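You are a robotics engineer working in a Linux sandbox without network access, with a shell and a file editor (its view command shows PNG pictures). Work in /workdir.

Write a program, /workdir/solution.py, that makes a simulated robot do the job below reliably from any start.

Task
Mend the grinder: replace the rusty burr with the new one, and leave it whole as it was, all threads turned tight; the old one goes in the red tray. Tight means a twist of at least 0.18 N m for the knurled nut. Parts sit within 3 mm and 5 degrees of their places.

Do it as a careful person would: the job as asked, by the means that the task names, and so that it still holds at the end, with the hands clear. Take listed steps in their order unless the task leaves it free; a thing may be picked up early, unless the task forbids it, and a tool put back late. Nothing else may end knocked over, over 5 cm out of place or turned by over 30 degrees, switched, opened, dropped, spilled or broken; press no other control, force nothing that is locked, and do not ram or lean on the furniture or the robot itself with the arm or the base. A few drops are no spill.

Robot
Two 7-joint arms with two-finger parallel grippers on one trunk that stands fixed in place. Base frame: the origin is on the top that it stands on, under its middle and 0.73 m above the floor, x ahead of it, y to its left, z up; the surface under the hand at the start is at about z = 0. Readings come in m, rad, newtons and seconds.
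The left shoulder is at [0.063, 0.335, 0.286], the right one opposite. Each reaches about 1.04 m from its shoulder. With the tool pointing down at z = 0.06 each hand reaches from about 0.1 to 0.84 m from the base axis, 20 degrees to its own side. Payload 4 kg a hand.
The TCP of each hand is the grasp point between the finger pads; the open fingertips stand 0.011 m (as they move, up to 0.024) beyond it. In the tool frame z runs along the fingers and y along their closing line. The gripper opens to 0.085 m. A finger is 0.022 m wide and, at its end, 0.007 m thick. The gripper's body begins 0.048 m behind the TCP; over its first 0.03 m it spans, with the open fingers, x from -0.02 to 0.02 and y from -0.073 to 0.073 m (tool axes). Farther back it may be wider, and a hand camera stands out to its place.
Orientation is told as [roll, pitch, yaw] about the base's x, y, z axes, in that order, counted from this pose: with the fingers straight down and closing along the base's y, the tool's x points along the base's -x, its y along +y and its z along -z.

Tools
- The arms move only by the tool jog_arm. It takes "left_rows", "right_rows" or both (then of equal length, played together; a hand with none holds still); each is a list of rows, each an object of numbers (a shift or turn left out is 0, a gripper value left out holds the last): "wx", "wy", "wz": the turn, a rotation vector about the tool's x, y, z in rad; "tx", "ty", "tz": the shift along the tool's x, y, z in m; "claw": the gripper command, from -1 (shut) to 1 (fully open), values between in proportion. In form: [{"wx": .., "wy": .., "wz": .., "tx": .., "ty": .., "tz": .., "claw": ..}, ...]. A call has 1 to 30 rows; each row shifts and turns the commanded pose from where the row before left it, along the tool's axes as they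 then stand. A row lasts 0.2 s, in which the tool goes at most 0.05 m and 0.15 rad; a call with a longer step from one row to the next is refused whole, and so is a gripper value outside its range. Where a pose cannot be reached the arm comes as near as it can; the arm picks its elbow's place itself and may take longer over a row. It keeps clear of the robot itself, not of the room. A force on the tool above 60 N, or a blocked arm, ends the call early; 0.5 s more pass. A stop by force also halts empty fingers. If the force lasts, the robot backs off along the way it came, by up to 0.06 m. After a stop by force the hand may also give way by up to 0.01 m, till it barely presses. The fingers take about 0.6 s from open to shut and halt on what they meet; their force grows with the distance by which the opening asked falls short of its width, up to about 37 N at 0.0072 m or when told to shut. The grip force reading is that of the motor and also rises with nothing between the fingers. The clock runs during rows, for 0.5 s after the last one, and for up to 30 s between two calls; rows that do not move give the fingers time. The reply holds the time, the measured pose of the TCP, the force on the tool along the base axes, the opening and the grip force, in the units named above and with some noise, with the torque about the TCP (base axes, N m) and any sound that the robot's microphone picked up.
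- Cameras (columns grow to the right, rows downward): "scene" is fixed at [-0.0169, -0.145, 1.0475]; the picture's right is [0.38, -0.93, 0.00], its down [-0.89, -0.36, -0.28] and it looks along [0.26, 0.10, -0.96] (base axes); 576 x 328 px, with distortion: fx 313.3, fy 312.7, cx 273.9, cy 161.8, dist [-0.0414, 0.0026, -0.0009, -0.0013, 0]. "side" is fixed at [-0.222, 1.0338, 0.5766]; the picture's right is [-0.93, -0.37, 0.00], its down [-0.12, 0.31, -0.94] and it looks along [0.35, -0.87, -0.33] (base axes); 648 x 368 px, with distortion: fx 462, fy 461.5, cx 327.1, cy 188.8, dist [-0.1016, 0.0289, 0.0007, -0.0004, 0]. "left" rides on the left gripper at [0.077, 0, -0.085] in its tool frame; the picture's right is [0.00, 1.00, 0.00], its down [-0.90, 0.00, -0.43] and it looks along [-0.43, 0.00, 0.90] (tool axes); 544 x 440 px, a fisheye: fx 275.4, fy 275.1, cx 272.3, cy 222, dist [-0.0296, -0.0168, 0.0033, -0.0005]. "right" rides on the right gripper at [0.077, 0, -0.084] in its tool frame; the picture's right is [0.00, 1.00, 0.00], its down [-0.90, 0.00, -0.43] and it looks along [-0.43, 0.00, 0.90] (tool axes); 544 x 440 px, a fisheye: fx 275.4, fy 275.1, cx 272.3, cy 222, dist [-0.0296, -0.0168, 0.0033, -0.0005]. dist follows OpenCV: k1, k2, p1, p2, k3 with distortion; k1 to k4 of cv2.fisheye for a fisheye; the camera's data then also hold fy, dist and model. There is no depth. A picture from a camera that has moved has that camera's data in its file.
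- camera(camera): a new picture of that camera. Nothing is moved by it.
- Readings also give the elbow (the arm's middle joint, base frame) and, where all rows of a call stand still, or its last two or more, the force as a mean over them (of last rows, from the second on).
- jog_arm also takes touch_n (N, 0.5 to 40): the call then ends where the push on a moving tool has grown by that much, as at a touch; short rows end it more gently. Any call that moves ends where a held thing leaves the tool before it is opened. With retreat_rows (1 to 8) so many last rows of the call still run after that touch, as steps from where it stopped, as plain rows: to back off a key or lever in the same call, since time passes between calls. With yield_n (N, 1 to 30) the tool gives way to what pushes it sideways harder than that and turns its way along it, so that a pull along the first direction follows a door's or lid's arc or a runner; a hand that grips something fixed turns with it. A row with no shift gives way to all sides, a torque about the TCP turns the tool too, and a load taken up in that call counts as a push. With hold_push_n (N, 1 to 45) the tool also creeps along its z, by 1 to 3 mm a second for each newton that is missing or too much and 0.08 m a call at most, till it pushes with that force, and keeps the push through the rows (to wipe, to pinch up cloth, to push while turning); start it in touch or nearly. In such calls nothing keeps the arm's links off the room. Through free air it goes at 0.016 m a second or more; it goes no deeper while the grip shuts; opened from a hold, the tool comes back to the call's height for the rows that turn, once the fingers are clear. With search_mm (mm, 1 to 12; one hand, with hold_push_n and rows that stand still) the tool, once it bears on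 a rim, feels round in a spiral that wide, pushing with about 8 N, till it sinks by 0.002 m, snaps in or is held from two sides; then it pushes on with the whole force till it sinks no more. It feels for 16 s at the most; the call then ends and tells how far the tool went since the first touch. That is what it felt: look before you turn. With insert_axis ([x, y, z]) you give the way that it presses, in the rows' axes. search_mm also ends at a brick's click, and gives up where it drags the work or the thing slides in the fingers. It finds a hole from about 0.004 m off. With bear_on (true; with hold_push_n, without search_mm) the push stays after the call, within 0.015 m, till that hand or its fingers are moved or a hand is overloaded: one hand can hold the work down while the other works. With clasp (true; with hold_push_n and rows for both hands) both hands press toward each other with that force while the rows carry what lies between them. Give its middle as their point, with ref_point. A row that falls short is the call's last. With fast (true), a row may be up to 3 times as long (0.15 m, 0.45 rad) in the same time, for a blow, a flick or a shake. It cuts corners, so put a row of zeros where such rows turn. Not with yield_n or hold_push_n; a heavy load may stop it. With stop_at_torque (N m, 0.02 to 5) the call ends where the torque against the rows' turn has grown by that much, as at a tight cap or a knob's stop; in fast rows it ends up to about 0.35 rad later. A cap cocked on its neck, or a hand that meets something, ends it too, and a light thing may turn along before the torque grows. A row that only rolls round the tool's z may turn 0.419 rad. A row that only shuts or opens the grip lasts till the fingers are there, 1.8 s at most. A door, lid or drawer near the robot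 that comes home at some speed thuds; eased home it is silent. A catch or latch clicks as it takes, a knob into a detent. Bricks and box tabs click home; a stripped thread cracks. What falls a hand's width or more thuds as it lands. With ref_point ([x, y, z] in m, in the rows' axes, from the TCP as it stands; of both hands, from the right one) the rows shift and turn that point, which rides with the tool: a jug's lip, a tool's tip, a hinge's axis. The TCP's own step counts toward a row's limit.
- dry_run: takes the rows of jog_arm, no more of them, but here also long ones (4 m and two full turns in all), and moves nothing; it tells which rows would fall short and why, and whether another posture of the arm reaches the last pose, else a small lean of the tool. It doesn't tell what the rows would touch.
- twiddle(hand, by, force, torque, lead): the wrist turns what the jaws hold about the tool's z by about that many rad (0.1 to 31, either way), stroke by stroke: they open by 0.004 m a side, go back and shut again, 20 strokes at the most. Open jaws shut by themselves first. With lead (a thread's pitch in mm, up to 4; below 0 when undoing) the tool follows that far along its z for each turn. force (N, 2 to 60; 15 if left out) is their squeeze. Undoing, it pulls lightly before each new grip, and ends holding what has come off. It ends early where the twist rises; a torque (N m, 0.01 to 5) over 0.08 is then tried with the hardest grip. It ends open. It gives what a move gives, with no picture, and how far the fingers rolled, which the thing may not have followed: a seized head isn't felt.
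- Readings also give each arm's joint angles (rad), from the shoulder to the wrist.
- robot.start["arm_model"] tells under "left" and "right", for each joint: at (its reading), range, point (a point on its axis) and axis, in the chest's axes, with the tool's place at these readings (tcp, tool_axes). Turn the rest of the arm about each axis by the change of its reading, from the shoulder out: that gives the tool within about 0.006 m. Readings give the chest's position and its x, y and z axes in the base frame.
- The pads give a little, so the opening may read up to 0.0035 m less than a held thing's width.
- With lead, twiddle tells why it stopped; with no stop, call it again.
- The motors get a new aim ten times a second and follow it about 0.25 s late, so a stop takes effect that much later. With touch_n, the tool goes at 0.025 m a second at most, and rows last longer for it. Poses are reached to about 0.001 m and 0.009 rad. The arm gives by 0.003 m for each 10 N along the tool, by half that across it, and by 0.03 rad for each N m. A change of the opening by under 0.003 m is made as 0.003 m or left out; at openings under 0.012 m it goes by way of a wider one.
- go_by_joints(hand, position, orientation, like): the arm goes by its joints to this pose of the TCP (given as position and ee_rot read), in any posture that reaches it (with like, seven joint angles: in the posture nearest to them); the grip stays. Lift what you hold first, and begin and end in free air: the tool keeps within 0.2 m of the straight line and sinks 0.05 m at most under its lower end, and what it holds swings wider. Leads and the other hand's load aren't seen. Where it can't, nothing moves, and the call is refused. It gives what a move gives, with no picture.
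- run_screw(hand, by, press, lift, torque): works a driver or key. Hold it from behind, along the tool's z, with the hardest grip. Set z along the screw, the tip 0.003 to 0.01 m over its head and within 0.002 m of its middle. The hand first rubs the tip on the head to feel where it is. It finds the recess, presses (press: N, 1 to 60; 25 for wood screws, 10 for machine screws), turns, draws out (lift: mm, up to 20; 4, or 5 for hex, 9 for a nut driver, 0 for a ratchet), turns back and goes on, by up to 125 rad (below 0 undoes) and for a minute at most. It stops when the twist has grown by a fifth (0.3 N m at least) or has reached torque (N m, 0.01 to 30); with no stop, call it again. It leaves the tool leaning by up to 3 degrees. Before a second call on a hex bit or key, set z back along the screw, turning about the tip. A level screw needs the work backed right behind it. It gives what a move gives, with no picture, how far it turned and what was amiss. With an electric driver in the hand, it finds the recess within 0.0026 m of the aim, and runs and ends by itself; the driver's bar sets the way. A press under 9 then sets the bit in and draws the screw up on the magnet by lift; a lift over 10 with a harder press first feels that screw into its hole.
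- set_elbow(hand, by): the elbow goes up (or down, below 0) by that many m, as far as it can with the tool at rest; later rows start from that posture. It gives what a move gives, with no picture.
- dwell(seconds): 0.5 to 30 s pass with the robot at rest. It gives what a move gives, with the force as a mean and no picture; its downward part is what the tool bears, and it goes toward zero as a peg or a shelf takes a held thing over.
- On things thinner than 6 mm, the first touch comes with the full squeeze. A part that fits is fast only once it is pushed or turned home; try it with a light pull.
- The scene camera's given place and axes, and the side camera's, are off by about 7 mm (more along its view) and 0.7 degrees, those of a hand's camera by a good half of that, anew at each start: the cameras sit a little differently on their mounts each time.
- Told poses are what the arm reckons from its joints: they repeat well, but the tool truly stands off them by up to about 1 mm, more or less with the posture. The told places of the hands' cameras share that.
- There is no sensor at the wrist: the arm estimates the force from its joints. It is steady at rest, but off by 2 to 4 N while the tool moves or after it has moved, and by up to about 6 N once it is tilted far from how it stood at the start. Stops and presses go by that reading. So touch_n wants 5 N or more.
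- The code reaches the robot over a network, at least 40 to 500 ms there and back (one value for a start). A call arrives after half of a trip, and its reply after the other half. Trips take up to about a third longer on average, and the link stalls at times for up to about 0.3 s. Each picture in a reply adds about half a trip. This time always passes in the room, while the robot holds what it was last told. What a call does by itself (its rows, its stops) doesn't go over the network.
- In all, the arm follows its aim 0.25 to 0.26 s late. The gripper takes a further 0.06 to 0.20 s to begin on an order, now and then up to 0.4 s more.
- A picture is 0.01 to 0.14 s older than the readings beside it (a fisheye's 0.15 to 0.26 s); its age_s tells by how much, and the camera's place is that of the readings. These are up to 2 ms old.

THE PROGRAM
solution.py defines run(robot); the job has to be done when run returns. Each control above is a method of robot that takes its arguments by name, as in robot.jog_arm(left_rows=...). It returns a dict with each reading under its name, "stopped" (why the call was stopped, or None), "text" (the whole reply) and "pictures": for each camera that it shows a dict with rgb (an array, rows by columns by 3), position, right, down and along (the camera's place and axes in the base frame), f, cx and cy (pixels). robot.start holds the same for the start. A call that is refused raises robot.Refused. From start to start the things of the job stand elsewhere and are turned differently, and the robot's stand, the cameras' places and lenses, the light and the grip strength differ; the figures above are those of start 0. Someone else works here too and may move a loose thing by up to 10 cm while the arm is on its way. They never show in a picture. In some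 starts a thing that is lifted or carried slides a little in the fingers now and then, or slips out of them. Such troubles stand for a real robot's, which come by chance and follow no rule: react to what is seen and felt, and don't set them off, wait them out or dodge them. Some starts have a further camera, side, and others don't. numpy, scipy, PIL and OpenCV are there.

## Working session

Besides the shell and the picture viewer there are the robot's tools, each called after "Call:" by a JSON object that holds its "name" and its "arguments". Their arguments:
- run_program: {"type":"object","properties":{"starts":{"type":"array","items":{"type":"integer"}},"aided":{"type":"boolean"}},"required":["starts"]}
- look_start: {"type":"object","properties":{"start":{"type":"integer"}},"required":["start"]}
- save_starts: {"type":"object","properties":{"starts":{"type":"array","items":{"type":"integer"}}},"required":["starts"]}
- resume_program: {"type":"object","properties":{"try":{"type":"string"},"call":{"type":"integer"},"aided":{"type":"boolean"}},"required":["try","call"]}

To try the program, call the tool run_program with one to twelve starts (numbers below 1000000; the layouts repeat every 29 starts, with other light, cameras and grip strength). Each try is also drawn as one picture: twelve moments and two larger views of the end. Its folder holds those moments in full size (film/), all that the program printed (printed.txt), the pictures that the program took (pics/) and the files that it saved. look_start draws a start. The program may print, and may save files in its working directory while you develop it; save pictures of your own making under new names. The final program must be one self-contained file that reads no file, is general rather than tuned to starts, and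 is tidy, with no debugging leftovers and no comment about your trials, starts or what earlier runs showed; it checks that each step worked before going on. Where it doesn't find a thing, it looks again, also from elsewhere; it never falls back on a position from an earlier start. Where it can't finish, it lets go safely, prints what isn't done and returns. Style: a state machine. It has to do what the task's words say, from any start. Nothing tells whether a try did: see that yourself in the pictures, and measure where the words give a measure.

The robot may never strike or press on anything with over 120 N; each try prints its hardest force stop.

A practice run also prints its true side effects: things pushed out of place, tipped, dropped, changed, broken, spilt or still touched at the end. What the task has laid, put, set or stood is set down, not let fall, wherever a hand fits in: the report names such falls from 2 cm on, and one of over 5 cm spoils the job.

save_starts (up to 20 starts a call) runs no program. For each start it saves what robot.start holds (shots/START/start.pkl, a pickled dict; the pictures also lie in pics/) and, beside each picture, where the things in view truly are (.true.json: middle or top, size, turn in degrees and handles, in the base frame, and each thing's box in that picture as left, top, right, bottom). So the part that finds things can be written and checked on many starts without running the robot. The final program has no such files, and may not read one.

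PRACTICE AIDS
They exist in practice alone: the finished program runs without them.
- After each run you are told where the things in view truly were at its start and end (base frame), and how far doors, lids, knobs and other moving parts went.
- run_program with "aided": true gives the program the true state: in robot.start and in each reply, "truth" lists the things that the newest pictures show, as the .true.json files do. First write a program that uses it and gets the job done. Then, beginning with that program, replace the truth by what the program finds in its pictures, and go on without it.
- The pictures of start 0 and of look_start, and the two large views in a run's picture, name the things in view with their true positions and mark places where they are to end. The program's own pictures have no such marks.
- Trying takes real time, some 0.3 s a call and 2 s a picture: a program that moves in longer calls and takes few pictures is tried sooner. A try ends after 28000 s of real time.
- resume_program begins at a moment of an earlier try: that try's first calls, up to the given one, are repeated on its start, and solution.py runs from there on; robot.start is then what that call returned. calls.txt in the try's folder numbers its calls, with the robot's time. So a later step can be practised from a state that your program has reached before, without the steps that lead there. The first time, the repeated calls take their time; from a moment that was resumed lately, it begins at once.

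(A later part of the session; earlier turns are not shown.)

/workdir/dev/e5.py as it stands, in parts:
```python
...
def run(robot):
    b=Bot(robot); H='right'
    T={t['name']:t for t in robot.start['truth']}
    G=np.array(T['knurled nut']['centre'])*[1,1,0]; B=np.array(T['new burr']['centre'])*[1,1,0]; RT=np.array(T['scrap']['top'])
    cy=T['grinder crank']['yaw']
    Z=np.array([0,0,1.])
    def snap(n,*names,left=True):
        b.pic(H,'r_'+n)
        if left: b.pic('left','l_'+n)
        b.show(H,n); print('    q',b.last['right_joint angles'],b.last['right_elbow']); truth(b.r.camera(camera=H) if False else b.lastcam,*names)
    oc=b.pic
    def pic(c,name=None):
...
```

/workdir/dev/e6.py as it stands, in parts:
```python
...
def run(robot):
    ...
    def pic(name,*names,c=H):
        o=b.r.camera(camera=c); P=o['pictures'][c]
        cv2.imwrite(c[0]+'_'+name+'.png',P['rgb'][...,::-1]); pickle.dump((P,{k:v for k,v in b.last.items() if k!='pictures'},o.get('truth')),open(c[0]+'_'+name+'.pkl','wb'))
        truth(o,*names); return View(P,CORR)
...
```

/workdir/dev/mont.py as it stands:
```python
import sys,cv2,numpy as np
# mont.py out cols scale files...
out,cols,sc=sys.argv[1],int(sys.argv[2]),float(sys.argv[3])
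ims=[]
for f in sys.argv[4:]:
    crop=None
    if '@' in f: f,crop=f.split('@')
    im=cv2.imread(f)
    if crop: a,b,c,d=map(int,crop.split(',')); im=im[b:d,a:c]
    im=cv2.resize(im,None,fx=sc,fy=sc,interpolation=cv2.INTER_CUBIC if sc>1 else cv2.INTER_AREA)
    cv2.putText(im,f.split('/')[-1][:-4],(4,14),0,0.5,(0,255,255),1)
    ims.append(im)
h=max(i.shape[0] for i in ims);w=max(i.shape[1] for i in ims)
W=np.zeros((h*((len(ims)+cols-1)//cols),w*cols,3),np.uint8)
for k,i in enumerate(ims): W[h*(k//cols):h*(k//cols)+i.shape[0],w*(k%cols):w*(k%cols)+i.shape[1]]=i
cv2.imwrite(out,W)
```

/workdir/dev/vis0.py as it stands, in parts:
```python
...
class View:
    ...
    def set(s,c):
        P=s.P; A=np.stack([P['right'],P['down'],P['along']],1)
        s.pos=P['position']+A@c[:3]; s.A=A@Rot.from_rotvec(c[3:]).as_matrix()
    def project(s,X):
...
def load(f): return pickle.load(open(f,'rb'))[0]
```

View /tmp/m2.png

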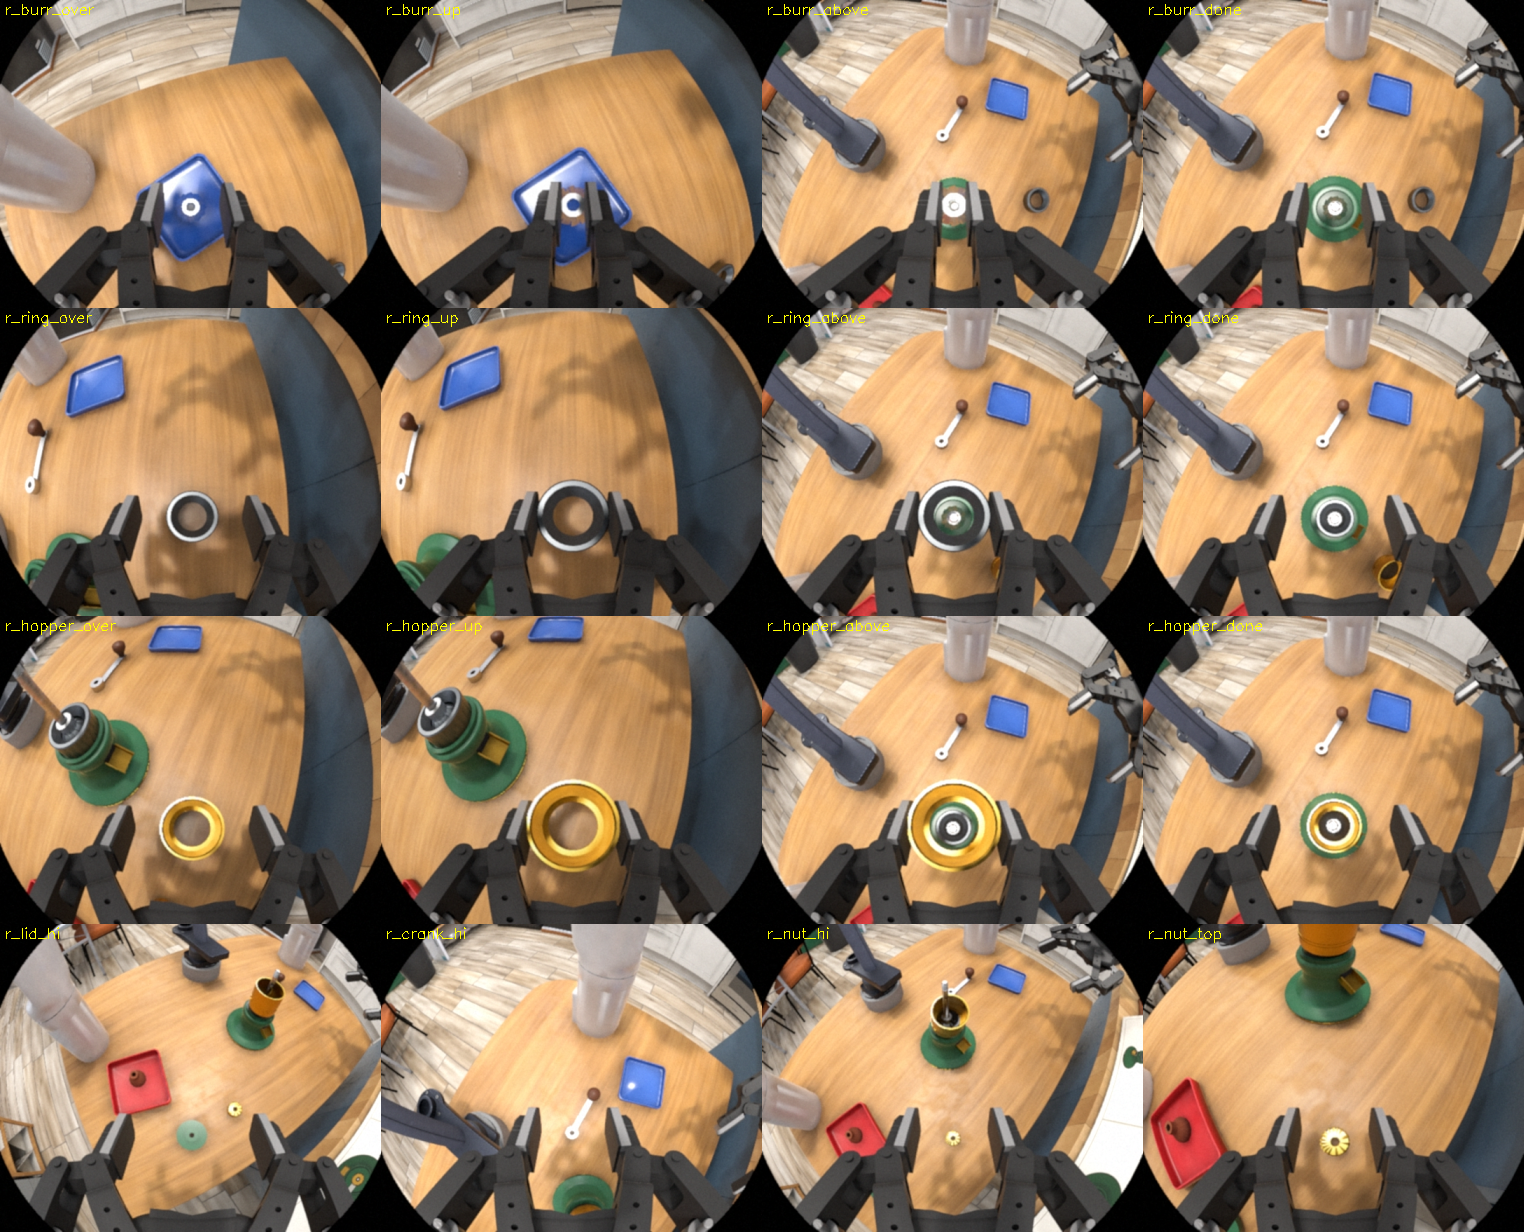

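```bash
cd /workdir/runs/007_start2; python ../../dev/mont.py /tmp/m2.png 4 1.5 r_top0.png@150,170,400,420 r_top1.png@150,120,400,370 r_ring0.png@150,170,400,420 r_burr0.png@150,170,400,420 r_bare.png@150,170,400,420 r_bare1.png@150,170,400,420 r_burr2.png@150,170,400,420 r_nut_up.png@150,170,400,420 ../008_start2/r_burr_above.png@150,170,400,420 ../008_start2/r_nut_top.png@150,170,400,420 ../008_start2/r_crank_over.png@150,170,400,420 ../008_start2/r_lid_hi.png@150,170,400,420; sed -n 1,200p ../008_start2/printed.txt | grep -v "go \[" | cut -c1-200 | tail -42
```

```text
    T brass hopper [0.215, -0.004, 0.117] 100.0 1 [0.092, 0.142]
  OFFSET 0 foot [ 0.7  0.2 87.1] True
    T iron spice grinder [0.215, -0.005, 0.089] 90.0 0 [0.0, 0.177]
    T brass hopper [0.216, -0.005, 0.112] 100.0 0 [0.087, 0.138]
  SEAT [ 0.7  0.2 87.1]
    T iron spice grinder [0.215, -0.005, 0.089] 90.0 0 [0.0, 0.177]
    T brass hopper [0.216, -0.005, 0.112] 100.0 0 [0.087, 0.137]
    T iron spice grinder [0.215, -0.005, 0.089] 90.0 0 [0.0, 0.177]
    T brass hopper [0.216, -0.005, 0.112] 100.0 0 [0.087, 0.137]
===== lid
    T hopper lid [0.314, -0.302, 0.01] 92.0 0 [0.0, 0.019]
  found [ 0.3402 -0.2283  0.    ]
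 t 360.8 right [0.3453, -0.2309, 0.0298] [ -0.2  42.1 -30.2] F [-1.0, -0.1, -1.2] T [0.1, 0.16, -0.1] gap 0.0 23.1 stop None
    T hopper lid [0.312, -0.308, 0.01] 92.0 0 [0.0, 0.019]
  inhand [1.  2.4 0. ]
    T hopper lid [0.312, -0.308, 0.01] 92.0 0 [0.0, 0.019]
  part at [ 0.2169 -0.0047  0.1848]
  OFFSET 3 foot [ -1.    4.3 170.1] True
    T iron spice grinder [0.215, -0.005, 0.089] 90.0 0 [0.0, 0.177]
    T hopper lid [0.312, -0.308, 0.01] 92.0 0 [0.0, 0.019]
  OFFSET 2 foot [  1.3  -0.6 172.5] True
    T iron spice grinder [0.215, -0.005, 0.089] 90.0 0 [0.0, 0.177]
    T hopper lid [0.312, -0.308, 0.01] 92.0 0 [0.0, 0.019]
  OFFSET 1.2 foot [  0.2   2.3 172.6] True
    T iron spice grinder [0.215, -0.005, 0.089] 90.0 0 [0.0, 0.177]
    T hopper lid [0.312, -0.308, 0.01] 92.0 0 [0.0, 0.019]
  OFFSET 0 foot [  0.4   0.9 172.6] True
    T iron spice grinder [0.215, -0.005, 0.089] 90.0 0 [0.0, 0.177]
    T hopper lid [0.312, -0.308, 0.01] 92.0 0 [0.0, 0.019]
  SEAT [  0.5   0.8 172.6]
    T iron spice grinder [0.215, -0.005, 0.089] 90.0 0 [0.0, 0.177]
    T hopper lid [0.312, -0.308, 0.01] 92.0 0 [0.0, 0.019]
    T iron spice grinder [0.215, -0.005, 0.089] 90.0 0 [0.0, 0.177]
    T hopper lid [0.312, -0.308, 0.01] 92.0 0 [0.0, 0.019]
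===== crank
    T grinder crank [0.13, 0.137, 0.02] 90.0 0 [0.0, 0.04]
  found [0.1308 0.0982 0.    ]
 t 399.0 right [0.1291, 0.097, 0.0399] [  3.   37.  -58.9] F [-16.3, 7.8, 21.9] T [-2.95, -2.97, -1.15] gap 0.0 26.6 stop None
    T grinder crank [0.132, 0.138, 0.02] 92.0 0 [0.0, 0.04]
  inhand [-1.3 -2.2  0. ]
    T grinder crank [0.132, 0.138, 0.02] 92.0 0 [0.0, 0.04]
  part at [ 0.2157 -0.0051  0.1851]
```

View /tmp/m2.png

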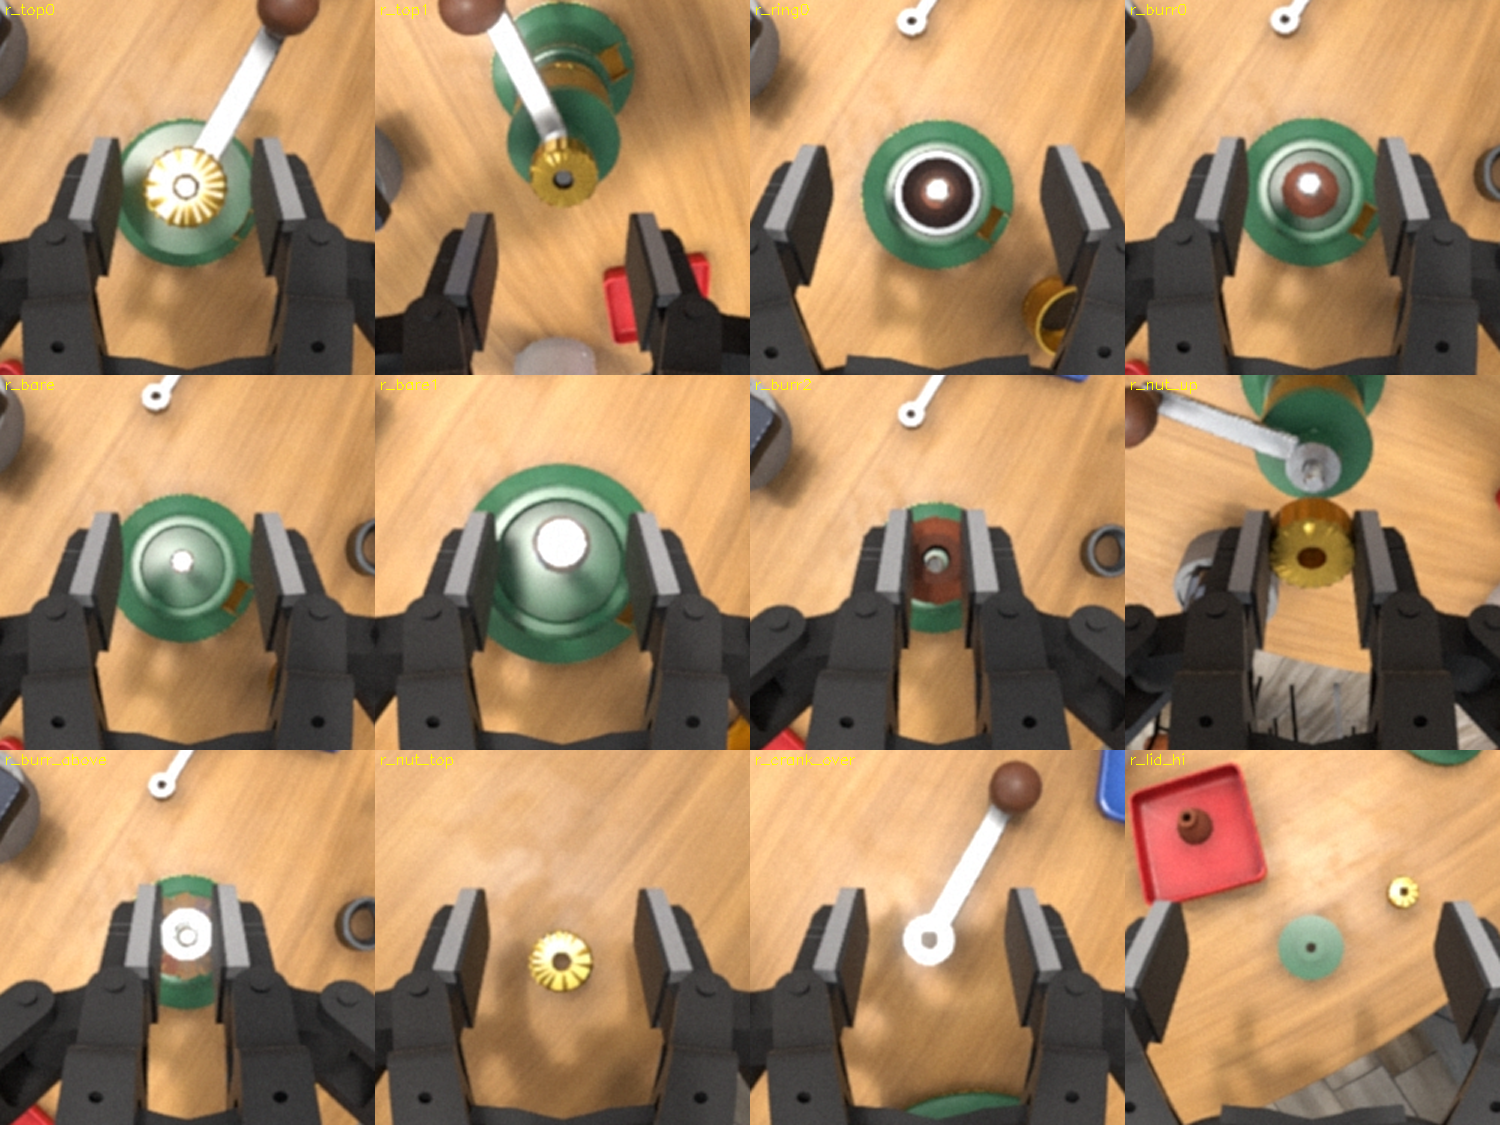

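```bash
mkdir -p /workdir/src && cd /workdir/src && cat > a_head.py <<'E'
"""Mend the spice grinder: swap its rusty cone burr for the new one.

The grinder is a stack on a fixed shaft: cone burr, ring burr, hopper, lid, crank and knurled nut.
The right arm does the work. Its hand is mostly tilted so that the hand camera looks straight down
on the grasp point, where every part shows as a set of concentric circles.
Lengths are in metres, angles in radians, places in the robot's base frame.
"""
from dataclasses import dataclass

import cv2
import numpy as np
from scipy.optimize import least_squares
from scipy.spatial.transform import Rotation

UP = np.array([0.0, 0.0, 1.0])


# ---------------------------------------------------------------- the things

@dataclass(frozen=True)
class Part:
    """A round part. Heights count from its foot, except seat and mouth, which count from the table."""
    name: str
    seat: float      # where its foot rests on the grinder
    mouth: float     # where its foot enters what guides it to the seat
    height: float
    radius: float
    width: float     # between the pads
    hold: float      # where the fingers' lowest point goes
    circles: tuple   # (radius, height) of the edges that show from above


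SHAFT_TOP = 0.177
OLD_BURR = Part("rusty burr", 0.070, SHAFT_TOP, 0.030, 0.016, 0.015, 0.022, ((0.0041, 0.030), (0.0160, 0.004)))
NEW_BURR = Part("new burr", 0.070, SHAFT_TOP, 0.030, 0.016, 0.015, 0.022, ((0.0079, 0.030), (0.0040, 0.030)))
RING = Part("ring burr", 0.070, 0.076, 0.024, 0.023, 0.045, 0.009, ((0.0220, 0.024), (0.0186, 0.024)))
HOPPER = Part("hopper", 0.087, 0.094, 0.050, 0.027, 0.053, 0.025, ((0.0262, 0.050), (0.0238, 0.050)))
LID = Part("lid", 0.131, SHAFT_TOP, 0.019, 0.027, 0.053, 0.007, ((0.0260, 0.0155), (0.0039, 0.019)))
CRANK = Part("crank", 0.150, SHAFT_TOP, 0.014, 0.011, 0.021, 0.003, ((0.0106, 0.014), (0.0040, 0.014)))
NUT = Part("nut", 0.171, SHAFT_TOP, 0.016, 0.013, 0.026, 0.004, ((0.0128, 0.016), (0.0040, 0.016)))

BASE_CIRCLES = ((0.055, 0.0095),)
NUT_HOME = 0.164           # the nut's foot when it is tight
PITCH = 0.00125
KNOB_OUT, KNOB_RADIUS, KNOB_HEIGHT = 0.075, 0.0115, 0.040
TRAY_SIDE, DISH_SIDE, TRAY_FLOOR = 0.11, 0.09, 0.004


def level(angle):
    """The horizontal unit vector(s) of a heading."""
    angle = np.asarray(angle, float)
    return np.stack([np.cos(angle), np.sin(angle), np.zeros_like(angle)], -1)


def wrap(angle, period=2 * np.pi):
    return (angle + period / 2) % period - period / 2


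def at_height(point, z):
    return np.array([point[0], point[1], z])


def apart(a, b):
    """The horizontal distance between points."""
    return np.linalg.norm((np.asarray(a) - np.asarray(b))[..., :2], axis=-1)

E
cat > b_view.py <<'E'

# ---------------------------------------------------------------- seeing

@dataclass
class Sighting:
    foot: np.ndarray
    support: float   # the share of the expected edges that was found
    size: float      # the radius of the first circle as seen, over its nominal one


class View:
    """A picture of a hand camera. The mount corrects the camera's told place and axes."""

    def __init__(self, picture, mount):
        self.picture = picture
        self.image = cv2.GaussianBlur(picture["rgb"].astype(np.float32), (0, 0), 0.6)
        self.remount(mount)

    def remount(self, mount):
        axes = np.stack([self.picture[key] for key in ("right", "down", "along")], 1)
        self.origin = self.picture["position"] + axes @ mount[:3]
        self.axes = axes @ Rotation.from_rotvec(mount[3:]).as_matrix()

    def project(self, points):
        picture = self.picture
        rays = (points - self.origin) @ self.axes
        off_axis = np.hypot(rays[..., 0], rays[..., 1]) + 1e-12
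        angle = np.minimum(np.arctan2(off_axis, rays[..., 2]), 1.5)
        scale = angle * np.polyval([*picture["dist"][3::-1], 1.0], angle ** 2) / off_axis
        return rays[..., :2] * scale[..., None] * (picture["f"], picture["fy"]) + (picture["cx"], picture["cy"])

    def sample(self, pixels):
        """The colours at a two-dimensional array of pixel places; black outside the picture."""
        return cv2.remap(self.image, pixels.astype(np.float32), None, cv2.INTER_CUBIC)

    def pixel_size(self, point):
        return np.linalg.norm(point - self.origin) / self.picture["f"]

    def plan(self, centre, cells, cell):
        """The level plane round a point as seen from above: its colours and its points."""
        steps = np.arange(-cells, cells + 1) * cell
        points = centre + np.stack([*np.meshgrid(steps, steps), np.zeros((len(steps),) * 2)], -1)
        return self.sample(self.project(points)), points

    def circle_scores(self, circles, foot, reach):
        """For places round a foot: how well the picture's edges run along these circles (up to 1)."""
        cell = self.pixel_size(foot + UP * circles[0][1])
        cells = int(reach / cell) + 1
        angles = np.arange(360) * np.pi / 180
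        total = 0.0
        for radius, height in circles:
            pad = int(radius / cell) + 2
            colours, points = self.plan(foot + UP * height, cells + pad, cell)
            gx, gy = (cv2.Sobel(colours, cv2.CV_32F, *order) / 8 for order in ((1, 0), (0, 1)))
            energy = (gx * gx + gy * gy).sum(2) + 100
            spots = np.round(pad + level(angles)[:, :2] * radius / cell).astype(int)
            for field, weights in (((gx * gx - gy * gy).sum(2), np.cos(2 * angles)),
                                   ((2 * gx * gy).sum(2), np.sin(2 * angles))):
                kernel = np.zeros((2 * pad + 1,) * 2, np.float32)
                np.add.at(kernel, (spots[:, 1], spots[:, 0]), weights / len(angles))
                total = total + cv2.filter2D(field / energy, -1, kernel)[pad:-pad, pad:-pad]
        return total / len(circles), points[pad:-pad, pad:-pad] - UP * height

    def edges(self, centre, radius, reach):
        """The strongest edge within reach pixels of each point of a circle: (directions, pixels, normals)."""
        outward = level(np.arange(72) * np.pi / 36)
        pixels = self.project(centre + radius * outward)
        along = self.project(centre + radius * outward + 1e-4 * np.cross(UP, outward)) - pixels
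        normals = along[:, ::-1] * (1, -1) / np.linalg.norm(along, axis=1, keepdims=True)
        offsets = np.arange(-reach - 0.5, reach + 0.51, 0.125)
        colours = self.sample(pixels[:, None] + offsets[:, None] * normals[:, None])
        contrast = np.linalg.norm(colours[:, 8:] - colours[:, :-8], axis=2)
        best = contrast.argmax(1)
        clear = (best > 0) & (best < contrast.shape[1] - 1) & (contrast.max(1) > 7)
        return outward[clear], (pixels + offsets[best + 4, None] * normals)[clear], normals[clear]

    def misfit(self, centre, radius, edges):
        outward, pixels, normals = edges
        return ((self.project(centre + radius * outward) - pixels) * normals).sum(1)

    def fit(self, circles, foot, free=np.eye(3)[:2]):
        """Fit circles to the edges near them, shifting their foot along the free directions."""
        radii, heights = np.array(circles).T
        cell = self.pixel_size(foot + UP * heights[0])
        state = np.zeros(len(free) + len(circles))

        def shapes(x):
            centres = foot + cell * x[:len(free)] @ free + heights[:, None] * UP
            return list(zip(centres, radii + cell * x[len(free):]))

        def misfits(x):
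            return [self.misfit(*shape, edge) for shape, edge in zip(shapes(x), found)]

        for reach in (3.0, 2.0, 1.5):
            found = [self.edges(*shape, reach) for shape in shapes(state)]
            state = least_squares(lambda x: np.concatenate([*misfits(x), 0.01 * x, 0.5 * x[len(free):]]),
                                  state, loss="soft_l1", f_scale=0.4).x
        support = np.mean([(abs(misfit) < 0.7).sum() / 72 for misfit in misfits(state)])
        centre, radius = shapes(state)[0]
        return Sighting(centre - UP * heights[0], support, radius / radii[0])

    def find(self, circles, foot, reach):
        """The best match for these circles within reach of a foot."""
        scores, feet = self.circle_scores(circles, foot, reach)
        return self.fit(circles, feet.reshape(-1, 3)[scores.argmax()])

    def patches(self, colour, z):
        """The patches of a colour on the table, largest first, as (middle, short side, long side)."""
        cell = 0.002
        colours, points = self.plan(at_height(TABLE.mean(0), z), 220, cell)
        on_table = ((points[..., :2] > TABLE[0]) & (points[..., :2] < TABLE[1])).all(2)
        mask = (colour(*np.moveaxis(colours, 2, 0)) & on_table).astype(np.uint8)
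        mask = cv2.morphologyEx(mask, cv2.MORPH_OPEN, np.ones((2, 2), np.uint8), anchor=(0, 0))
        mask = cv2.morphologyEx(mask, cv2.MORPH_CLOSE, np.ones((7, 7), np.uint8))
        outlines, _ = cv2.findContours(mask, cv2.RETR_EXTERNAL, cv2.CHAIN_APPROX_SIMPLE)
        boxes = [cv2.minAreaRect(outline) for outline in sorted(outlines, key=cv2.contourArea, reverse=True)]
        return [(points[0, 0] + cell * np.array([*middle, 0]), cell * min(sides), cell * max(sides))
                for middle, sides, _ in boxes]

    def crank_heading(self, foot):
        """The way that the crank's arm points from its hub, and how clear that is."""
        headings = np.radians(np.arange(0, 360, 0.5))
        out, across = level(headings)[:, None], level(headings + np.pi / 2)[:, None]
        arm = foot + UP * 0.011 + np.linspace(0.02, 0.055, 15)[:, None] * out

        def strip(offset):
            return self.sample(self.project(arm + offset * across))

        sides = [np.median(np.linalg.norm(strip(side * 0.0035) - strip(side * 0.0075), axis=2), 1)
                 for side in (1, -1)]
        knob = foot + UP * (KNOB_HEIGHT - KNOB_RADIUS) + KNOB_OUT * out + 0.006 * level(np.arange(8) * np.pi / 4)
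        brown = is_brown(*np.moveaxis(self.sample(self.project(knob)), 2, 0)).mean(1)
        scores = np.minimum(*sides) * brown
        best = headings[scores.argmax()]
        weights = np.maximum(scores - 0.6 * scores.max(), 0) * (abs(wrap(headings - best)) < 0.2) + 1e-9
        return best + np.average(wrap(headings - best), weights=weights), scores.max()


def is_green(red, green, blue):
    return (green > 1.15 * red + 3) & (green > blue)


def is_blue(red, green, blue):
    return (blue > 1.3 * red + 10) & (blue > 1.15 * green + 15)


def is_red(red, green, blue):
    return (red > 1.3 * green + 20) & (red - green > 3.5 * (green - blue))


def is_brown(red, green, blue):
    return (red > 1.2 * green + 5) & (red - green > 1.3 * (green - blue)) & (green < 140)

E
cat > /tmp/t1.py <<'E'
import pickle,json,glob,sys
src=''.join(open('/workdir/src/'+f).read() for f in ('a_head.py','b_view.py'))
exec(src); TABLE=np.array([[0.08,-0.40],[0.43,0.40]])
for s in range(40):
    S=pickle.load(open(f'/workdir/shots/{s}/start.pkl','rb'))
    T={}
    for f in glob.glob(f'/workdir/shots/{s}/pics/*.true.json'):
        j=json.load(open(f)); 
        for t in (j if isinstance(j,list) else j.get('things',j.get('truth'))): T[t['name']]=t
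    G=np.array(T['knurled nut']['centre']);B=np.array(T['new burr']['centre']);R=np.array(T['scrap']['top'])
    out=f'{s:2d}'
    for c in ('right','left'):
        v=View(S['pictures'][c],np.zeros(6)); out+=' |'
        g=v.patches(is_green,0.01)
        if g:
            h=v.find(BASE_CIRCLES,at_height(g[0][0],0),0.06); out+=f' G {apart(g[0][0],G)*1e3:3.0f} {apart(h.foot,G)*1e3:3.0f} s{h.support:.2f}'
        else: out+=' G      none    '
        for col,z,t in((is_red,0.02,R),(is_blue,0.01,B)):
            p=v.patches(col,z)
            out+= f'  {apart(p[0][0],t)*1e3:3.0f} {p[0][1]*1e3:3.0f}x{p[0][2]*1e3:3.0f}' if p else '     none    '
    print(out)
E
python /tmp/t1.py
```

```text
 0 | G  16   6 s0.78    4 111x112   11  88x 89 | G   2   3 s0.86    5 118x123    3  89x 89
 1 | G  15   7 s0.74    3 113x114    7  86x 89 | G  18   5 s0.67    3 111x123    8  87x 88
 2 | G   6   2 s0.79    2 112x113    8  72x 89 | G  23   2 s0.72    2 111x122    3  88x 88
 3 | G   8   2 s0.72    6 111x113    2  89x 90 | G  34   2 s0.86    5 109x116    3  87x 87
 4 | G   7   7 s0.79    8 113x114   12  92x 93 | G  22   7 s0.71   12 117x122    8  89x 90
 5 | G  16   5 s0.82    6 112x116    8  88x 88 | G  35  10 s0.71    8 113x123   12  86x 86
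 6 | G   8   1 s0.75    4 112x113   26  40x 91 | G  26   1 s0.79    2 113x119    5  88x 89
 7 | G  12   3 s0.83    3 112x112    6  86x 88 | G  13   3 s0.65    4 116x130   13  66x 88
 8 | G   9   7 s0.72   39  36x113   27  16x 46 | G  11   2 s0.68    3 112x123    7  87x 88
 9 | G  13   5 s0.82    8 114x114   30  46x 90 | G  24   7 s0.79   12 116x125    8  89x 89
10 | G  15   4 s0.83    5 110x111    3  88x 88 | G  42   4 s0.71    8 113x117    6  86x 87
11 | G  18   4 s0.82    6 112x112    6  88x 89 | G  26   2 s0.69    4 113x120    4  88x 88
12 | G  13   7 s0.78    4 110x112   26  44x 87 | G  19   4 s0.75    7 113x122    6  87x 87
13 | G  17   9 s0.74    6 105x113   27  40x 90 | G  28   2 s0.78    4 113x122    4  88x 88
14 | G  16   9 s0.76    4 111x112   21  68x 86 | G  24   5 s0.72    5 110x119    4  87x 87
15 | G  10   5 s0.76   11 114x116   30  57x105 | G  28   1 s0.76    4 116x118    2  87x 88
16 | G  18  10 s0.79    7 110x115   15  86x 86 | G   5   4 s0.75     none       33  29x 91
17 | G  12   3 s0.82    4 113x113   20  56x 88 | G  35   4 s0.74    7 116x125    6  87x 88
18 | G  10   9 s0.61   41  45x116   25  43x 92 | G  31  12 s0.78   10 115x121   13  87x 87
19 | G  13   3 s0.81    7 113x113    5  89x 90 | G  22   2 s0.74    4 113x122    4  87x 88
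20 | G  15   2 s0.83    0 111x114    7  86x 90 | G  29   3 s0.78    7 110x121    2  88x 88
21 | G  17   3 s0.85    2 112x112    2  86x 88 | G  20   2 s0.79    5 112x121    5  86x 88
22 | G  15   7 s0.74    7 109x113   12  73x 89 | G  22   5 s0.74    7 114x124    8  86x 87
23 | G  15   4 s0.81    3 111x111   19  56x 90 | G  14   4 s0.79    7 111x121    3  87x 88
24 | G  12   3 s0.86    1 113x115    5  90x 90 | G  26   7 s0.76   22 107x119    5  84x 84
25 | G  12   3 s0.76    2 110x110   18  46x 88 | G  14   6 s0.75    7 112x118    8  88x 88
26 | G   6   8 s0.75    6 112x114   17  71x 90 | G  26   4 s0.68    6 120x125    7  89x 90
27 | G  13   3 s0.76    3 112x114    4  88x 89 | G   7   3 s0.74   36  81x123    5  89x 89
28 | G  14   7 s0.78    8 112x113    9  87x 93 | G  16   5 s0.71    6 113x117   10  88x 90
29 | G  13   6 s0.78    3 113x116    9  89x 89 | G   3   0 s0.83    7 119x119    4  87x 87
30 | G  15   6 s0.79    3 111x114   10  87x 88 | G  26   5 s0.67   17 110x123    5  86x 87
31 | G  20   6 s0.83    4 111x111    3  87x 90 | G  19   3 s0.71    3 111x120    7  89x 90
32 | G   9   9 s0.88   11 111x113   13  87x 88 | G   6   8 s0.71    7 112x121   13  88x 90
33 | G  14   6 s0.88    7 112x112   12  88x 89 | G  15   5 s0.69    7 116x120    8  90x 90
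34 | G  13   5 s0.85    6 109x110    7  86x 86 | G   5   4 s0.75   50  52x 96   25  24x 88
35 | G  15   6 s0.88    3 108x108   14  84x 86 | G  32   2 s0.74    5 111x119    5  87x 88
36 | G   7   1 s0.76    2 109x111   20  57x 87 | G  22   2 s0.74    1 112x122    5  88x 88
37 | G  18   9 s0.85    6 110x110   14  85x 87 | G  31   1 s0.72    1 111x121    4  87x 88
38 | G   1   7 s0.76    9  93x113   12  66x 92 | G  24   6 s0.82   11 112x118    5  85x 85
39 | G  19  11 s0.74    5 111x112   19  85x 86 | G  37   4 s0.72    3 114x119    4  88x 88
```

```bash
cd /workdir; cat > /tmp/t2.py <<'E'
import pickle,json,glob,sys,time
src=''.join(open('/workdir/src/'+f).read() for f in ('a_head.py','b_view.py'))
exec(src); TABLE=np.array([[0.08,-0.40],[0.43,0.40]])
M=np.load('/tmp/corr2.npy')
def L(n):
    P,rd,T=pickle.load(open('/workdir/runs/'+n+'.pkl','rb')); return View(P,M),rd,{t['name']:t for t in T}
names={'new burr':NEW_BURR,'ring':RING,'brass':HOPPER,'lid':LID,'grinder crank':CRANK,'nut':NUT,'rusty':OLD_BURR}
v,rd,T=L('008_start2/r_ring_over'); print(list(T))
def foot(t,p):
    c=np.array(t['centre'],float); c[2]=t['foot_top_z'][0]
    if p is CRANK: c-=0.0375*level(np.radians(t['yaw']))
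    return c
for n in ['008_start2/r_'+a+'_'+b for a in ('burr','ring','hopper','lid','crank','nut') for b in ('hi','over','up','above','done')]+['007_start2/r_'+a for a in('top0','top1','ring0','burr0','burr15','burr2','crank0','crank2','lid0','hop0','burr_left','nut_up')]:
    try: v,rd,T=L(n)
    except Exception as e: continue
    out=n[13:].ljust(13)
    for k,p in names.items():
        t=[T[x] for x in T if k in x]
        if not t: continue
        c=foot(t[0],p)
        if apart(c,v.origin)>0.16: continue
        sc,ft=v.circle_scores(p.circles,c,0.1 if c[2]<0.01 else 0.01); i=sc.argmax(); h=v.fit(p.circles,ft.reshape(-1,3)[i])
        sc2=np.where(apart(ft,h.foot)>0.008,sc,0).max()
        out+=f' | {p.name[:6]} z{c[2]*1e3:.0f} d{apart(c,v.origin)*1e3:.0f} e{apart(h.foot,c)*1e3:.1f} sc{sc.max():.2f}/{sc2:.2f} su{h.support:.2f} x{h.size:.2f}'
        if p is CRANK:
            a,s=v.crank_heading(c); out+=f' hd {np.degrees(a):.1f}/{t[0]["yaw"]} {s:.0f}'
    print(out)
E
python /tmp/t2.py
```

```text
['iron spice grinder', 'new burr', 'ring burr', 'brass hopper', 'hopper lid', 'grinder crank', 'knurled nut', 'rusty burr', 'scrap', 'blue spares dish', 'grinder leaflet', 'coffee mill', 'red tray', 'coffee mill crank', 'sponge', 'pepper mill']
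burr_hi       | new bu z4 d4 e1.0 sc0.90/0.45 su1.00 x1.04
burr_over     | new bu z4 d5 e1.1 sc0.94/0.36 su0.99 x1.05
burr_up       | new bu z34 d5 e1.5 sc0.73/0.14 su0.83 x1.02
burr_above    | new bu z184 d6 e1.5 sc0.76/0.18 su0.81 x1.04 | ring b z0 d151 e2.7 sc0.78/0.53 su0.57 x0.91 | hopper z0 d125 e78.1 sc0.33/0.31 su0.38 x0.98 | crank z0 d141 e1.0 sc0.86/0.60 su0.94 x1.10 hd 87.3/90.0 121
burr_done     | new bu z70 d5 e0.5 sc0.56/0.14 su0.67 x1.08 | ring b z0 d152 e2.5 sc0.76/0.50 su0.57 x0.92 | hopper z0 d126 e104.7 sc0.33/0.23 su0.41 x0.94 | crank z0 d140 e0.2 sc0.86/0.60 su0.93 x1.09 hd 88.5/90.0 127
ring_hi       | new bu z70 d149 e8.2 sc0.05/0.04 su0.24 x1.46 | ring b z0 d2 e0.7 sc0.86/0.40 su1.00 x0.83 | hopper z0 d115 e3.3 sc0.65/0.30 su0.57 x0.94
ring_over     | new bu z70 d148 e11.5 sc0.07/0.02 su0.15 x1.04 | ring b z0 d3 e0.6 sc0.97/0.34 su0.99 x1.00 | hopper z0 d114 e77.5 sc0.21/0.18 su0.17 x0.99
ring_up       | new bu z70 d149 e10.3 sc0.00/0.00 su0.00 x1.00 | ring b z30 d3 e0.1 sc0.78/0.23 su0.82 x0.99 | hopper z0 d114 e71.2 sc0.17/0.16 su0.14 x1.02
ring_above    | new bu z70 d2 e0.4 sc0.71/0.18 su0.89 x1.06 | ring b z185 d3 e1.4 sc0.91/0.26 su0.91 x1.00 | hopper z0 d128 e89.0 sc0.24/0.24 su0.28 x0.97 | crank z0 d136 e0.6 sc0.86/0.60 su0.92 x1.09 hd 87.9/90.0 126
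ring_done     | new bu z70 d1 e0.4 sc0.62/0.20 su0.76 x1.08 | ring b z70 d2 e0.7 sc0.96/0.53 su1.00 x1.00 | hopper z0 d128 e0.1 sc0.34/0.26 su0.53 x0.90 | crank z0 d136 e0.3 sc0.86/0.63 su0.93 x1.09 hd 88.5/90.0 120
hopper_hi     | new bu z70 d130 e1.3 sc0.80/0.29 su0.91 x1.10 | ring b z70 d130 e1.8 sc0.82/0.51 su0.88 x1.01 | hopper z0 d2 e2.8 sc0.78/0.51 su0.71 x0.96 | nut z0 d98 e1.2 sc0.77/0.46 su0.85 x0.96
hopper_over   | new bu z70 d129 e2.1 sc0.58/0.26 su0.84 x1.05 | ring b z70 d129 e2.4 sc0.82/0.20 su0.88 x1.00 | hopper z0 d1 e1.1 sc0.84/0.30 su0.92 x1.01 | nut z0 d99 e58.3 sc0.35/0.24 su0.47 x1.00
hopper_up     | new bu z70 d129 e2.8 sc0.55/0.22 su0.82 x1.03 | ring b z70 d130 e2.8 sc0.78/0.16 su0.85 x1.00 | hopper z30 d2 e1.3 sc0.84/0.29 su0.88 x1.01 | nut z0 d98 e28.7 sc0.36/0.33 su0.33 x0.88
hopper_above  | new bu z70 d0 e1.5 sc0.64/0.15 su0.72 x1.08 | ring b z70 d1 e1.5 sc0.74/0.51 su0.85 x1.00 | hopper z185 d2 e1.3 sc0.88/0.29 su0.89 x1.01 | crank z0 d135 e1.1 sc0.84/0.60 su0.94 x1.09 hd 87.9/90.0 123
hopper_done   | new bu z70 d2 e0.4 sc0.66/0.18 su0.65 x1.07 | ring b z70 d2 e0.3 sc0.70/0.51 su0.92 x1.09 | hopper z87 d2 e0.6 sc0.91/0.59 su0.96 x1.02 | crank z0 d137 e0.4 sc0.86/0.59 su0.92 x1.08 hd 89.1/90.0 129
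lid_hi        | lid z0 d3 e1.1 sc0.82/0.50 su0.99 x1.01 | nut z0 d91 e0.8 sc0.82/0.48 su0.96 x0.95 | rusty  z4 d149 e2.0 sc0.86/0.28 su0.91 x0.82
lid_over      | lid z0 d77 e56.0 sc0.83/0.36 su0.99 x1.01 | nut z0 d91 e0.9 sc0.79/0.39 su0.76 x0.95 | rusty  z4 d148 e1.8 sc0.71/0.21 su0.68 x0.93
lid_up        | lid z0 d83 e1.0 sc0.79/0.32 su0.88 x1.00 | nut z0 d91 e1.6 sc0.78/0.43 su0.69 x0.97 | rusty  z4 d149 e2.2 sc0.67/0.21 su0.62 x0.93
lid_above     | new bu z70 d4 e11.5 sc0.37/0.30 su0.46 x0.83 | ring b z70 d5 e12.9 sc0.31/0.24 su0.31 x0.96 | hopper z87 d5 e6.4 sc0.40/0.33 su0.32 x0.95 | crank z0 d138 e0.6 sc0.83/0.63 su0.93 x1.12 hd 88.0/90.0 110
lid_done      | new bu z70 d4 e0.8 sc0.50/0.16 su0.62 x1.08 | ring b z70 d4 e0.8 sc0.67/0.50 su0.92 x1.10 | hopper z87 d4 e1.0 sc0.89/0.59 su0.94 x1.02 | crank z0 d137 e0.4 sc0.84/0.63 su0.93 x1.12 hd 88.2/90.0 114
crank_hi      | new bu z70 d131 e5.4 sc0.08/0.08 su0.24 x1.57 | ring b z70 d131 e5.6 sc0.19/0.18 su0.44 x1.12 | hopper z87 d131 e12.2 sc0.06/0.03 su0.12 x0.97 | crank z0 d4 e1.5 sc0.81/0.58 su0.92 x1.12 hd 89.9/90.0 89
crank_over    | new bu z70 d140 e14.8 sc0.00/0.00 su0.00 x1.00 | ring b z70 d141 e14.3 sc0.00/0.00 su0.00 x1.00 | hopper z87 d142 e14.2 sc0.00/0.00 su0.00 x1.00 | crank z0 d5 e0.6 sc0.82/0.39 su0.92 x1.07 hd 90.2/90.0 130
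crank_up      | new bu z72 d139 e14.2 sc0.00/0.00 su0.00 x1.00 | ring b z69 d141 e14.8 sc0.00/0.00 su0.00 x1.00 | hopper z84 d149 e14.1 sc0.00/0.00 su0.00 x1.00 | crank z0 d6 e85.5 sc0.30/0.28 su0.44 x1.10 hd 91.6/92.0 166
crank_above   | new bu z70 d5 e9.4 sc0.33/0.21 su0.45 x0.85 | ring b z70 d4 e6.1 sc0.25/0.13 su0.31 x1.00 | hopper z79 d6 e14.2 sc0.20/0.10 su0.26 x1.04 | crank z0 d138 e0.5 sc0.86/0.59 su0.92 x1.07 hd 89.6/92.0 130
crank_done    | new bu z70 d4 e0.9 sc0.68/0.27 su0.45 x1.11 | ring b z70 d3 e0.7 sc0.57/0.37 su0.56 x1.02 | hopper z79 d9 e6.3 sc0.63/0.44 su0.44 x0.92 | crank z0 d136 e0.5 sc0.86/0.59 su0.94 x1.06 hd 90.4/92.0 131
nut_hi        | nut z0 d5 e1.1 sc0.75/0.27 su0.87 x0.92
nut_over      | nut z0 d77 e0.4 sc0.68/0.28 su0.79 x0.96
nut_up        | nut z30 d76 e1.3 sc0.60/0.26 su0.92 x0.95
top0          | ring b z70 d5 e1.1 sc0.27/0.20 su0.69 x0.90 | hopper z87 d5 e9.7 sc0.25/0.24 su0.38 x0.96 | lid z131 d5 e0.8 sc0.70/0.32 su0.77 x1.01 | crank z150 d5 e11.7 sc0.22/0.19 su0.26 x1.04 hd 89.6/90.0 143 | nut z164 d5 e1.0 sc0.67/0.37 su0.59 x0.96
top1          | ring b z70 d76 e8.3 sc0.17/0.15 su0.25 x1.03 | hopper z87 d76 e5.4 sc0.20/0.16 su0.27 x0.96 | lid z131 d76 e7.1 sc0.34/0.33 su0.40 x1.03 | crank z150 d75 e10.0 sc0.30/0.23 su0.56 x0.90 hd 87.7/90.0 215 | nut z164 d76 e0.8 sc0.62/0.26 su0.83 x1.03
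ring0         | ring b z70 d4 e0.6 sc0.96/0.48 su0.99 x1.00 | hopper z0 d126 e0.7 sc0.30/0.25 su0.44 x0.91 | crank z0 d139 e0.8 sc0.85/0.61 su0.94 x1.09 hd 87.7/90.0 123 | rusty  z70 d4 e3.3 sc0.43/0.32 su0.35 x0.91
burr0         | ring b z0 d150 e2.0 sc0.77/0.49 su0.69 x0.93 | hopper z0 d125 e103.5 sc0.35/0.24 su0.42 x0.97 | crank z0 d139 e1.2 sc0.86/0.59 su0.93 x1.07 hd 87.5/90.0 124 | rusty  z70 d5 e0.3 sc0.58/0.29 su0.63 x0.70
burr15        | ring b z0 d152 e0.3 sc0.67/0.43 su0.71 x1.03 | hopper z0 d126 e104.0 sc0.39/0.31 su0.42 x0.94 | crank z0 d140 e0.6 sc0.85/0.48 su0.94 x1.08 hd 87.1/90.0 137 | rusty  z89 d6 e3.2 sc0.31/0.31 su0.35 x1.36
burr2         | ring b z0 d151 e2.4 sc0.80/0.52 su0.56 x0.90 | hopper z0 d126 e104.1 sc0.32/0.31 su0.37 x0.95 | crank z0 d139 e0.5 sc0.86/0.61 su0.93 x1.11 hd 88.0/90.0 124 | rusty  z194 d6 e1.8 sc0.52/0.28 su0.59 x0.87
crank0        | ring b z70 d76 e12.9 sc0.19/0.13 su0.24 x0.98 | hopper z87 d76 e8.3 sc0.33/0.19 su0.24 x0.95 | lid z131 d76 e0.6 sc0.44/0.28 su0.60 x1.00 | crank z145 d75 e4.5 sc0.42/0.18 su0.59 x1.09 hd 89.9/91.0 250
crank2        | ring b z70 d76 e11.0 sc0.32/0.15 su0.24 x0.97 | hopper z87 d76 e3.9 sc0.21/0.10 su0.23 x1.02 | lid z131 d76 e0.2 sc0.27/0.20 su0.47 x1.01 | crank z185 d74 e6.0 sc0.46/0.23 su0.75 x1.14 hd 89.7/91.0 133
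lid0          | ring b z70 d76 e8.6 sc0.26/0.18 su0.28 x1.05 | hopper z87 d76 e5.2 sc0.36/0.23 su0.87 x1.06 | lid z131 d76 e0.9 sc0.65/0.25 su0.78 x1.01 | crank z0 d128 e3.1 sc0.85/0.60 su0.92 x1.07 hd 85.4/90.0 109
hop0          | ring b z70 d75 e9.6 sc0.22/0.22 su0.31 x1.02 | hopper z87 d75 e0.5 sc0.62/0.25 su0.59 x1.00 | crank z0 d128 e1.2 sc0.87/0.57 su0.94 x1.08 hd 87.0/90.0 143 | rusty  z70 d75 e14.7 sc0.17/0.14 su0.38 x0.84
burr_left     | lid z0 d143 e46.1 sc0.40/0.38 su0.54 x1.02 | rusty  z4 d5 e0.9 sc0.85/0.35 su0.90 x1.03
nut_up        | ring b z70 d75 e8.4 sc0.24/0.21 su0.32 x1.05 | hopper z87 d75 e5.9 sc0.30/0.24 su0.27 x0.96 | lid z131 d75 e0.7 sc0.50/0.16 su0.49 x1.03 | crank z145 d75 e3.2 sc0.44/0.31 su0.79 x1.09 hd 88.5/91.0 107 | nut z204 d76 e1.0 sc0.63/0.29 su0.83 x0.95
```

```bash
cd /workdir; grep -A1 -E "^(ring0|ring1|burr1|ring2|burr2) " runs/007_start2/printed.txt | cut -c1-150; tail -22 runs/007_start2/printed.txt | grep -E "^\[|^over|^touch"| cut -c1-150; grep -n "iron" runs/008_start2/printed.txt | tail -3; ls runs/00[3-6]_start0; grep -h -i -A6 "twiddle\|come off" runs/00[3-6]_start0/printed.txt | cut -c1-260 | head -20
```

```text
ring0 t 188.0 right [0.2179, -0.0108, 0.1991] [ -0.6  42.2 -60.2] F [-0.4, 0.1, -0.7] T [0.25, -0.04, 0.02] gap 0.0649 0.1 stop None
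    q [-0.353, 0.593, -1.171, 2.225, -0.358, 0.545, 1.686] [0.273, -0.4179, 0.6381]
--
ring1 t 192.6 right [0.2185, -0.0114, 0.103] [  0.1  42.1 -60.2] F [-1.5, 0.8, -1.3] T [-0.05, -0.06, -0.31] gap 0.0452 32.3 stop None
    q [-0.194, 0.859, -0.99, 2.33, -0.244, 0.202, 1.758] [0.368, -0.3991, 0.5649]
--
ring2 t 196.9 right [0.2187, -0.0113, 0.228] [ -0.4  41.9 -60.6] F [0.1, 0.3, -3.4] T [0.04, 0.13, -0.18] gap 0.0452 32.8 stop None
    q [-0.424, 0.515, -1.234, 2.185, -0.389, 0.644, 1.662] [0.24, -0.422, 0.6549]
--
burr1 t 213.7 right [0.2183, -0.0125, 0.1175] [  0.1  42.2 -60.2] F [0.4, 0.5, -0.7] T [0.15, 0.18, -0.09] gap 0.015 32.9 stop None
    q [-0.223, 0.822, -1.023, 2.323, -0.246, 0.246, 1.733] [0.3552, -0.4049, 0.576]
--
burr2 t 218.0 right [0.2187, -0.0111, 0.2416] [  0.   41.9 -59.9] F [-0.7, -0.4, -2.9] T [-0.02, 0.13, -0.29] gap 0.015 32.9 stop None
    q [-0.452, 0.478, -1.25, 2.161, -0.415, 0.698, 1.677] [0.2251, -0.4211, 0.6619]
over t 223.3 right [0.206, -0.2701, 0.0597] [ -0.2  41.9 -20.1] F [-1.8, 2.5, -2.3] T [-0.32, -0.02, 0.17] gap 0.015 33.1 stop None
touch t 225.9 right [0.2054, -0.2689, 0.0513] [ -0.2  41.9 -20.1] F [-1.5, 1.2, -0.8] T [-0.01, 0.07, 0.11] gap 0.015 32.8 stop stopped in row 10 (rig
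[-0.705, 0.97, -1.03, 2.192, 0.407, 1.058, 2.128] [0.316, -0.56, 0.528]
268:    T iron spice grinder [0.215, -0.006, 0.089] 90.0 0 [0.0, 0.177]
273:    T iron spice grinder [0.215, -0.005, 0.089] 90.0 0 [0.0, 0.177]
279:    T iron spice grinder [0.215, -0.005, 0.089] 90.0 0 [0.0, 0.177]
runs/003_start0:
calls.txt
film
film.png
leaf0.pkl
leaf0.png
leaf1.pkl
leaf1.png
leaf10.pkl
leaf10.png
leaf2.pkl
leaf2.png
leaf3.pkl
leaf3.png
leaf4.pkl
leaf4.png
leaf5.pkl
leaf5.png
leaf6.pkl
leaf6.png
leaf7.pkl
leaf7.png
leaf8.pkl
leaf8.png
leaf9.pkl
leaf9.png
pics
printed.txt
solution.py

runs/004_start0:
b0.pkl
b0.png
b1.pkl
b1.png
b2.pkl
b2.png
calls.txt
film
film.png
g0.pkl
g0.png
g1.pkl
g1.png
g2.pkl
g2.png
g3.pkl
g3.png
g4.pkl
g4.png
l3.pkl
l3.png
pics
printed.txt
s3.pkl
s3.png
s4.pkl
s4.png
s5.pkl
s5.png
solution.py

runs/005_start0:
calls.txt
film
film.png
l0.pkl
l0.png
l1.pkl
l1.png
l2.pkl
l2.png
lt0.pkl
lt0.png
lt1.pkl
lt1.png
lt2.pkl
lt2.png
lt3.pkl
lt3.png
pics
printed.txt
r0.pkl
r0.png
r1.pkl
r1.png
r2.pkl
r2.png
r3.pkl
r3.png
solution.py

runs/006_start0:
calls.txt
film
film.png
l4.pkl
l4.png
lt0.pkl
lt0.png
lt1.pkl
lt1.png
pics
printed.txt
r3.pkl
r3.png
r4.pkl
r4.png
solution.py
 t 252.0 right [0.3153, 0.0794, 0.2074] [-0.7  0.3 84.7] F [0.7, 0.0, -1.3] T [-0.01, 0.08, 0.05] gap 0.0255 36.8 stop it has come off its thread and is still held
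   |fingers rolled: -3.316
   |strokes: 2
   |stopped: it has come off its thread and is still held
    T iron spice grinder [0.316, 0.079, 0.089] 14.0 0 [0.0, 0.177]
    T grinder crank [0.353, 0.089, 0.168] 14.0 4 [0.145, 0.192]
    T knurled nut [0.316, 0.079, 0.185] -168.0 1 [0.176, 0.193]
 t 254.7 right [0.315, 0.0798, 0.2272] [-0.7  0.3 84.7] F [0.5, -1.3, -0.4] T [0.25, 0.1, 0.13] gap 0.0255 36.6 stop None
```

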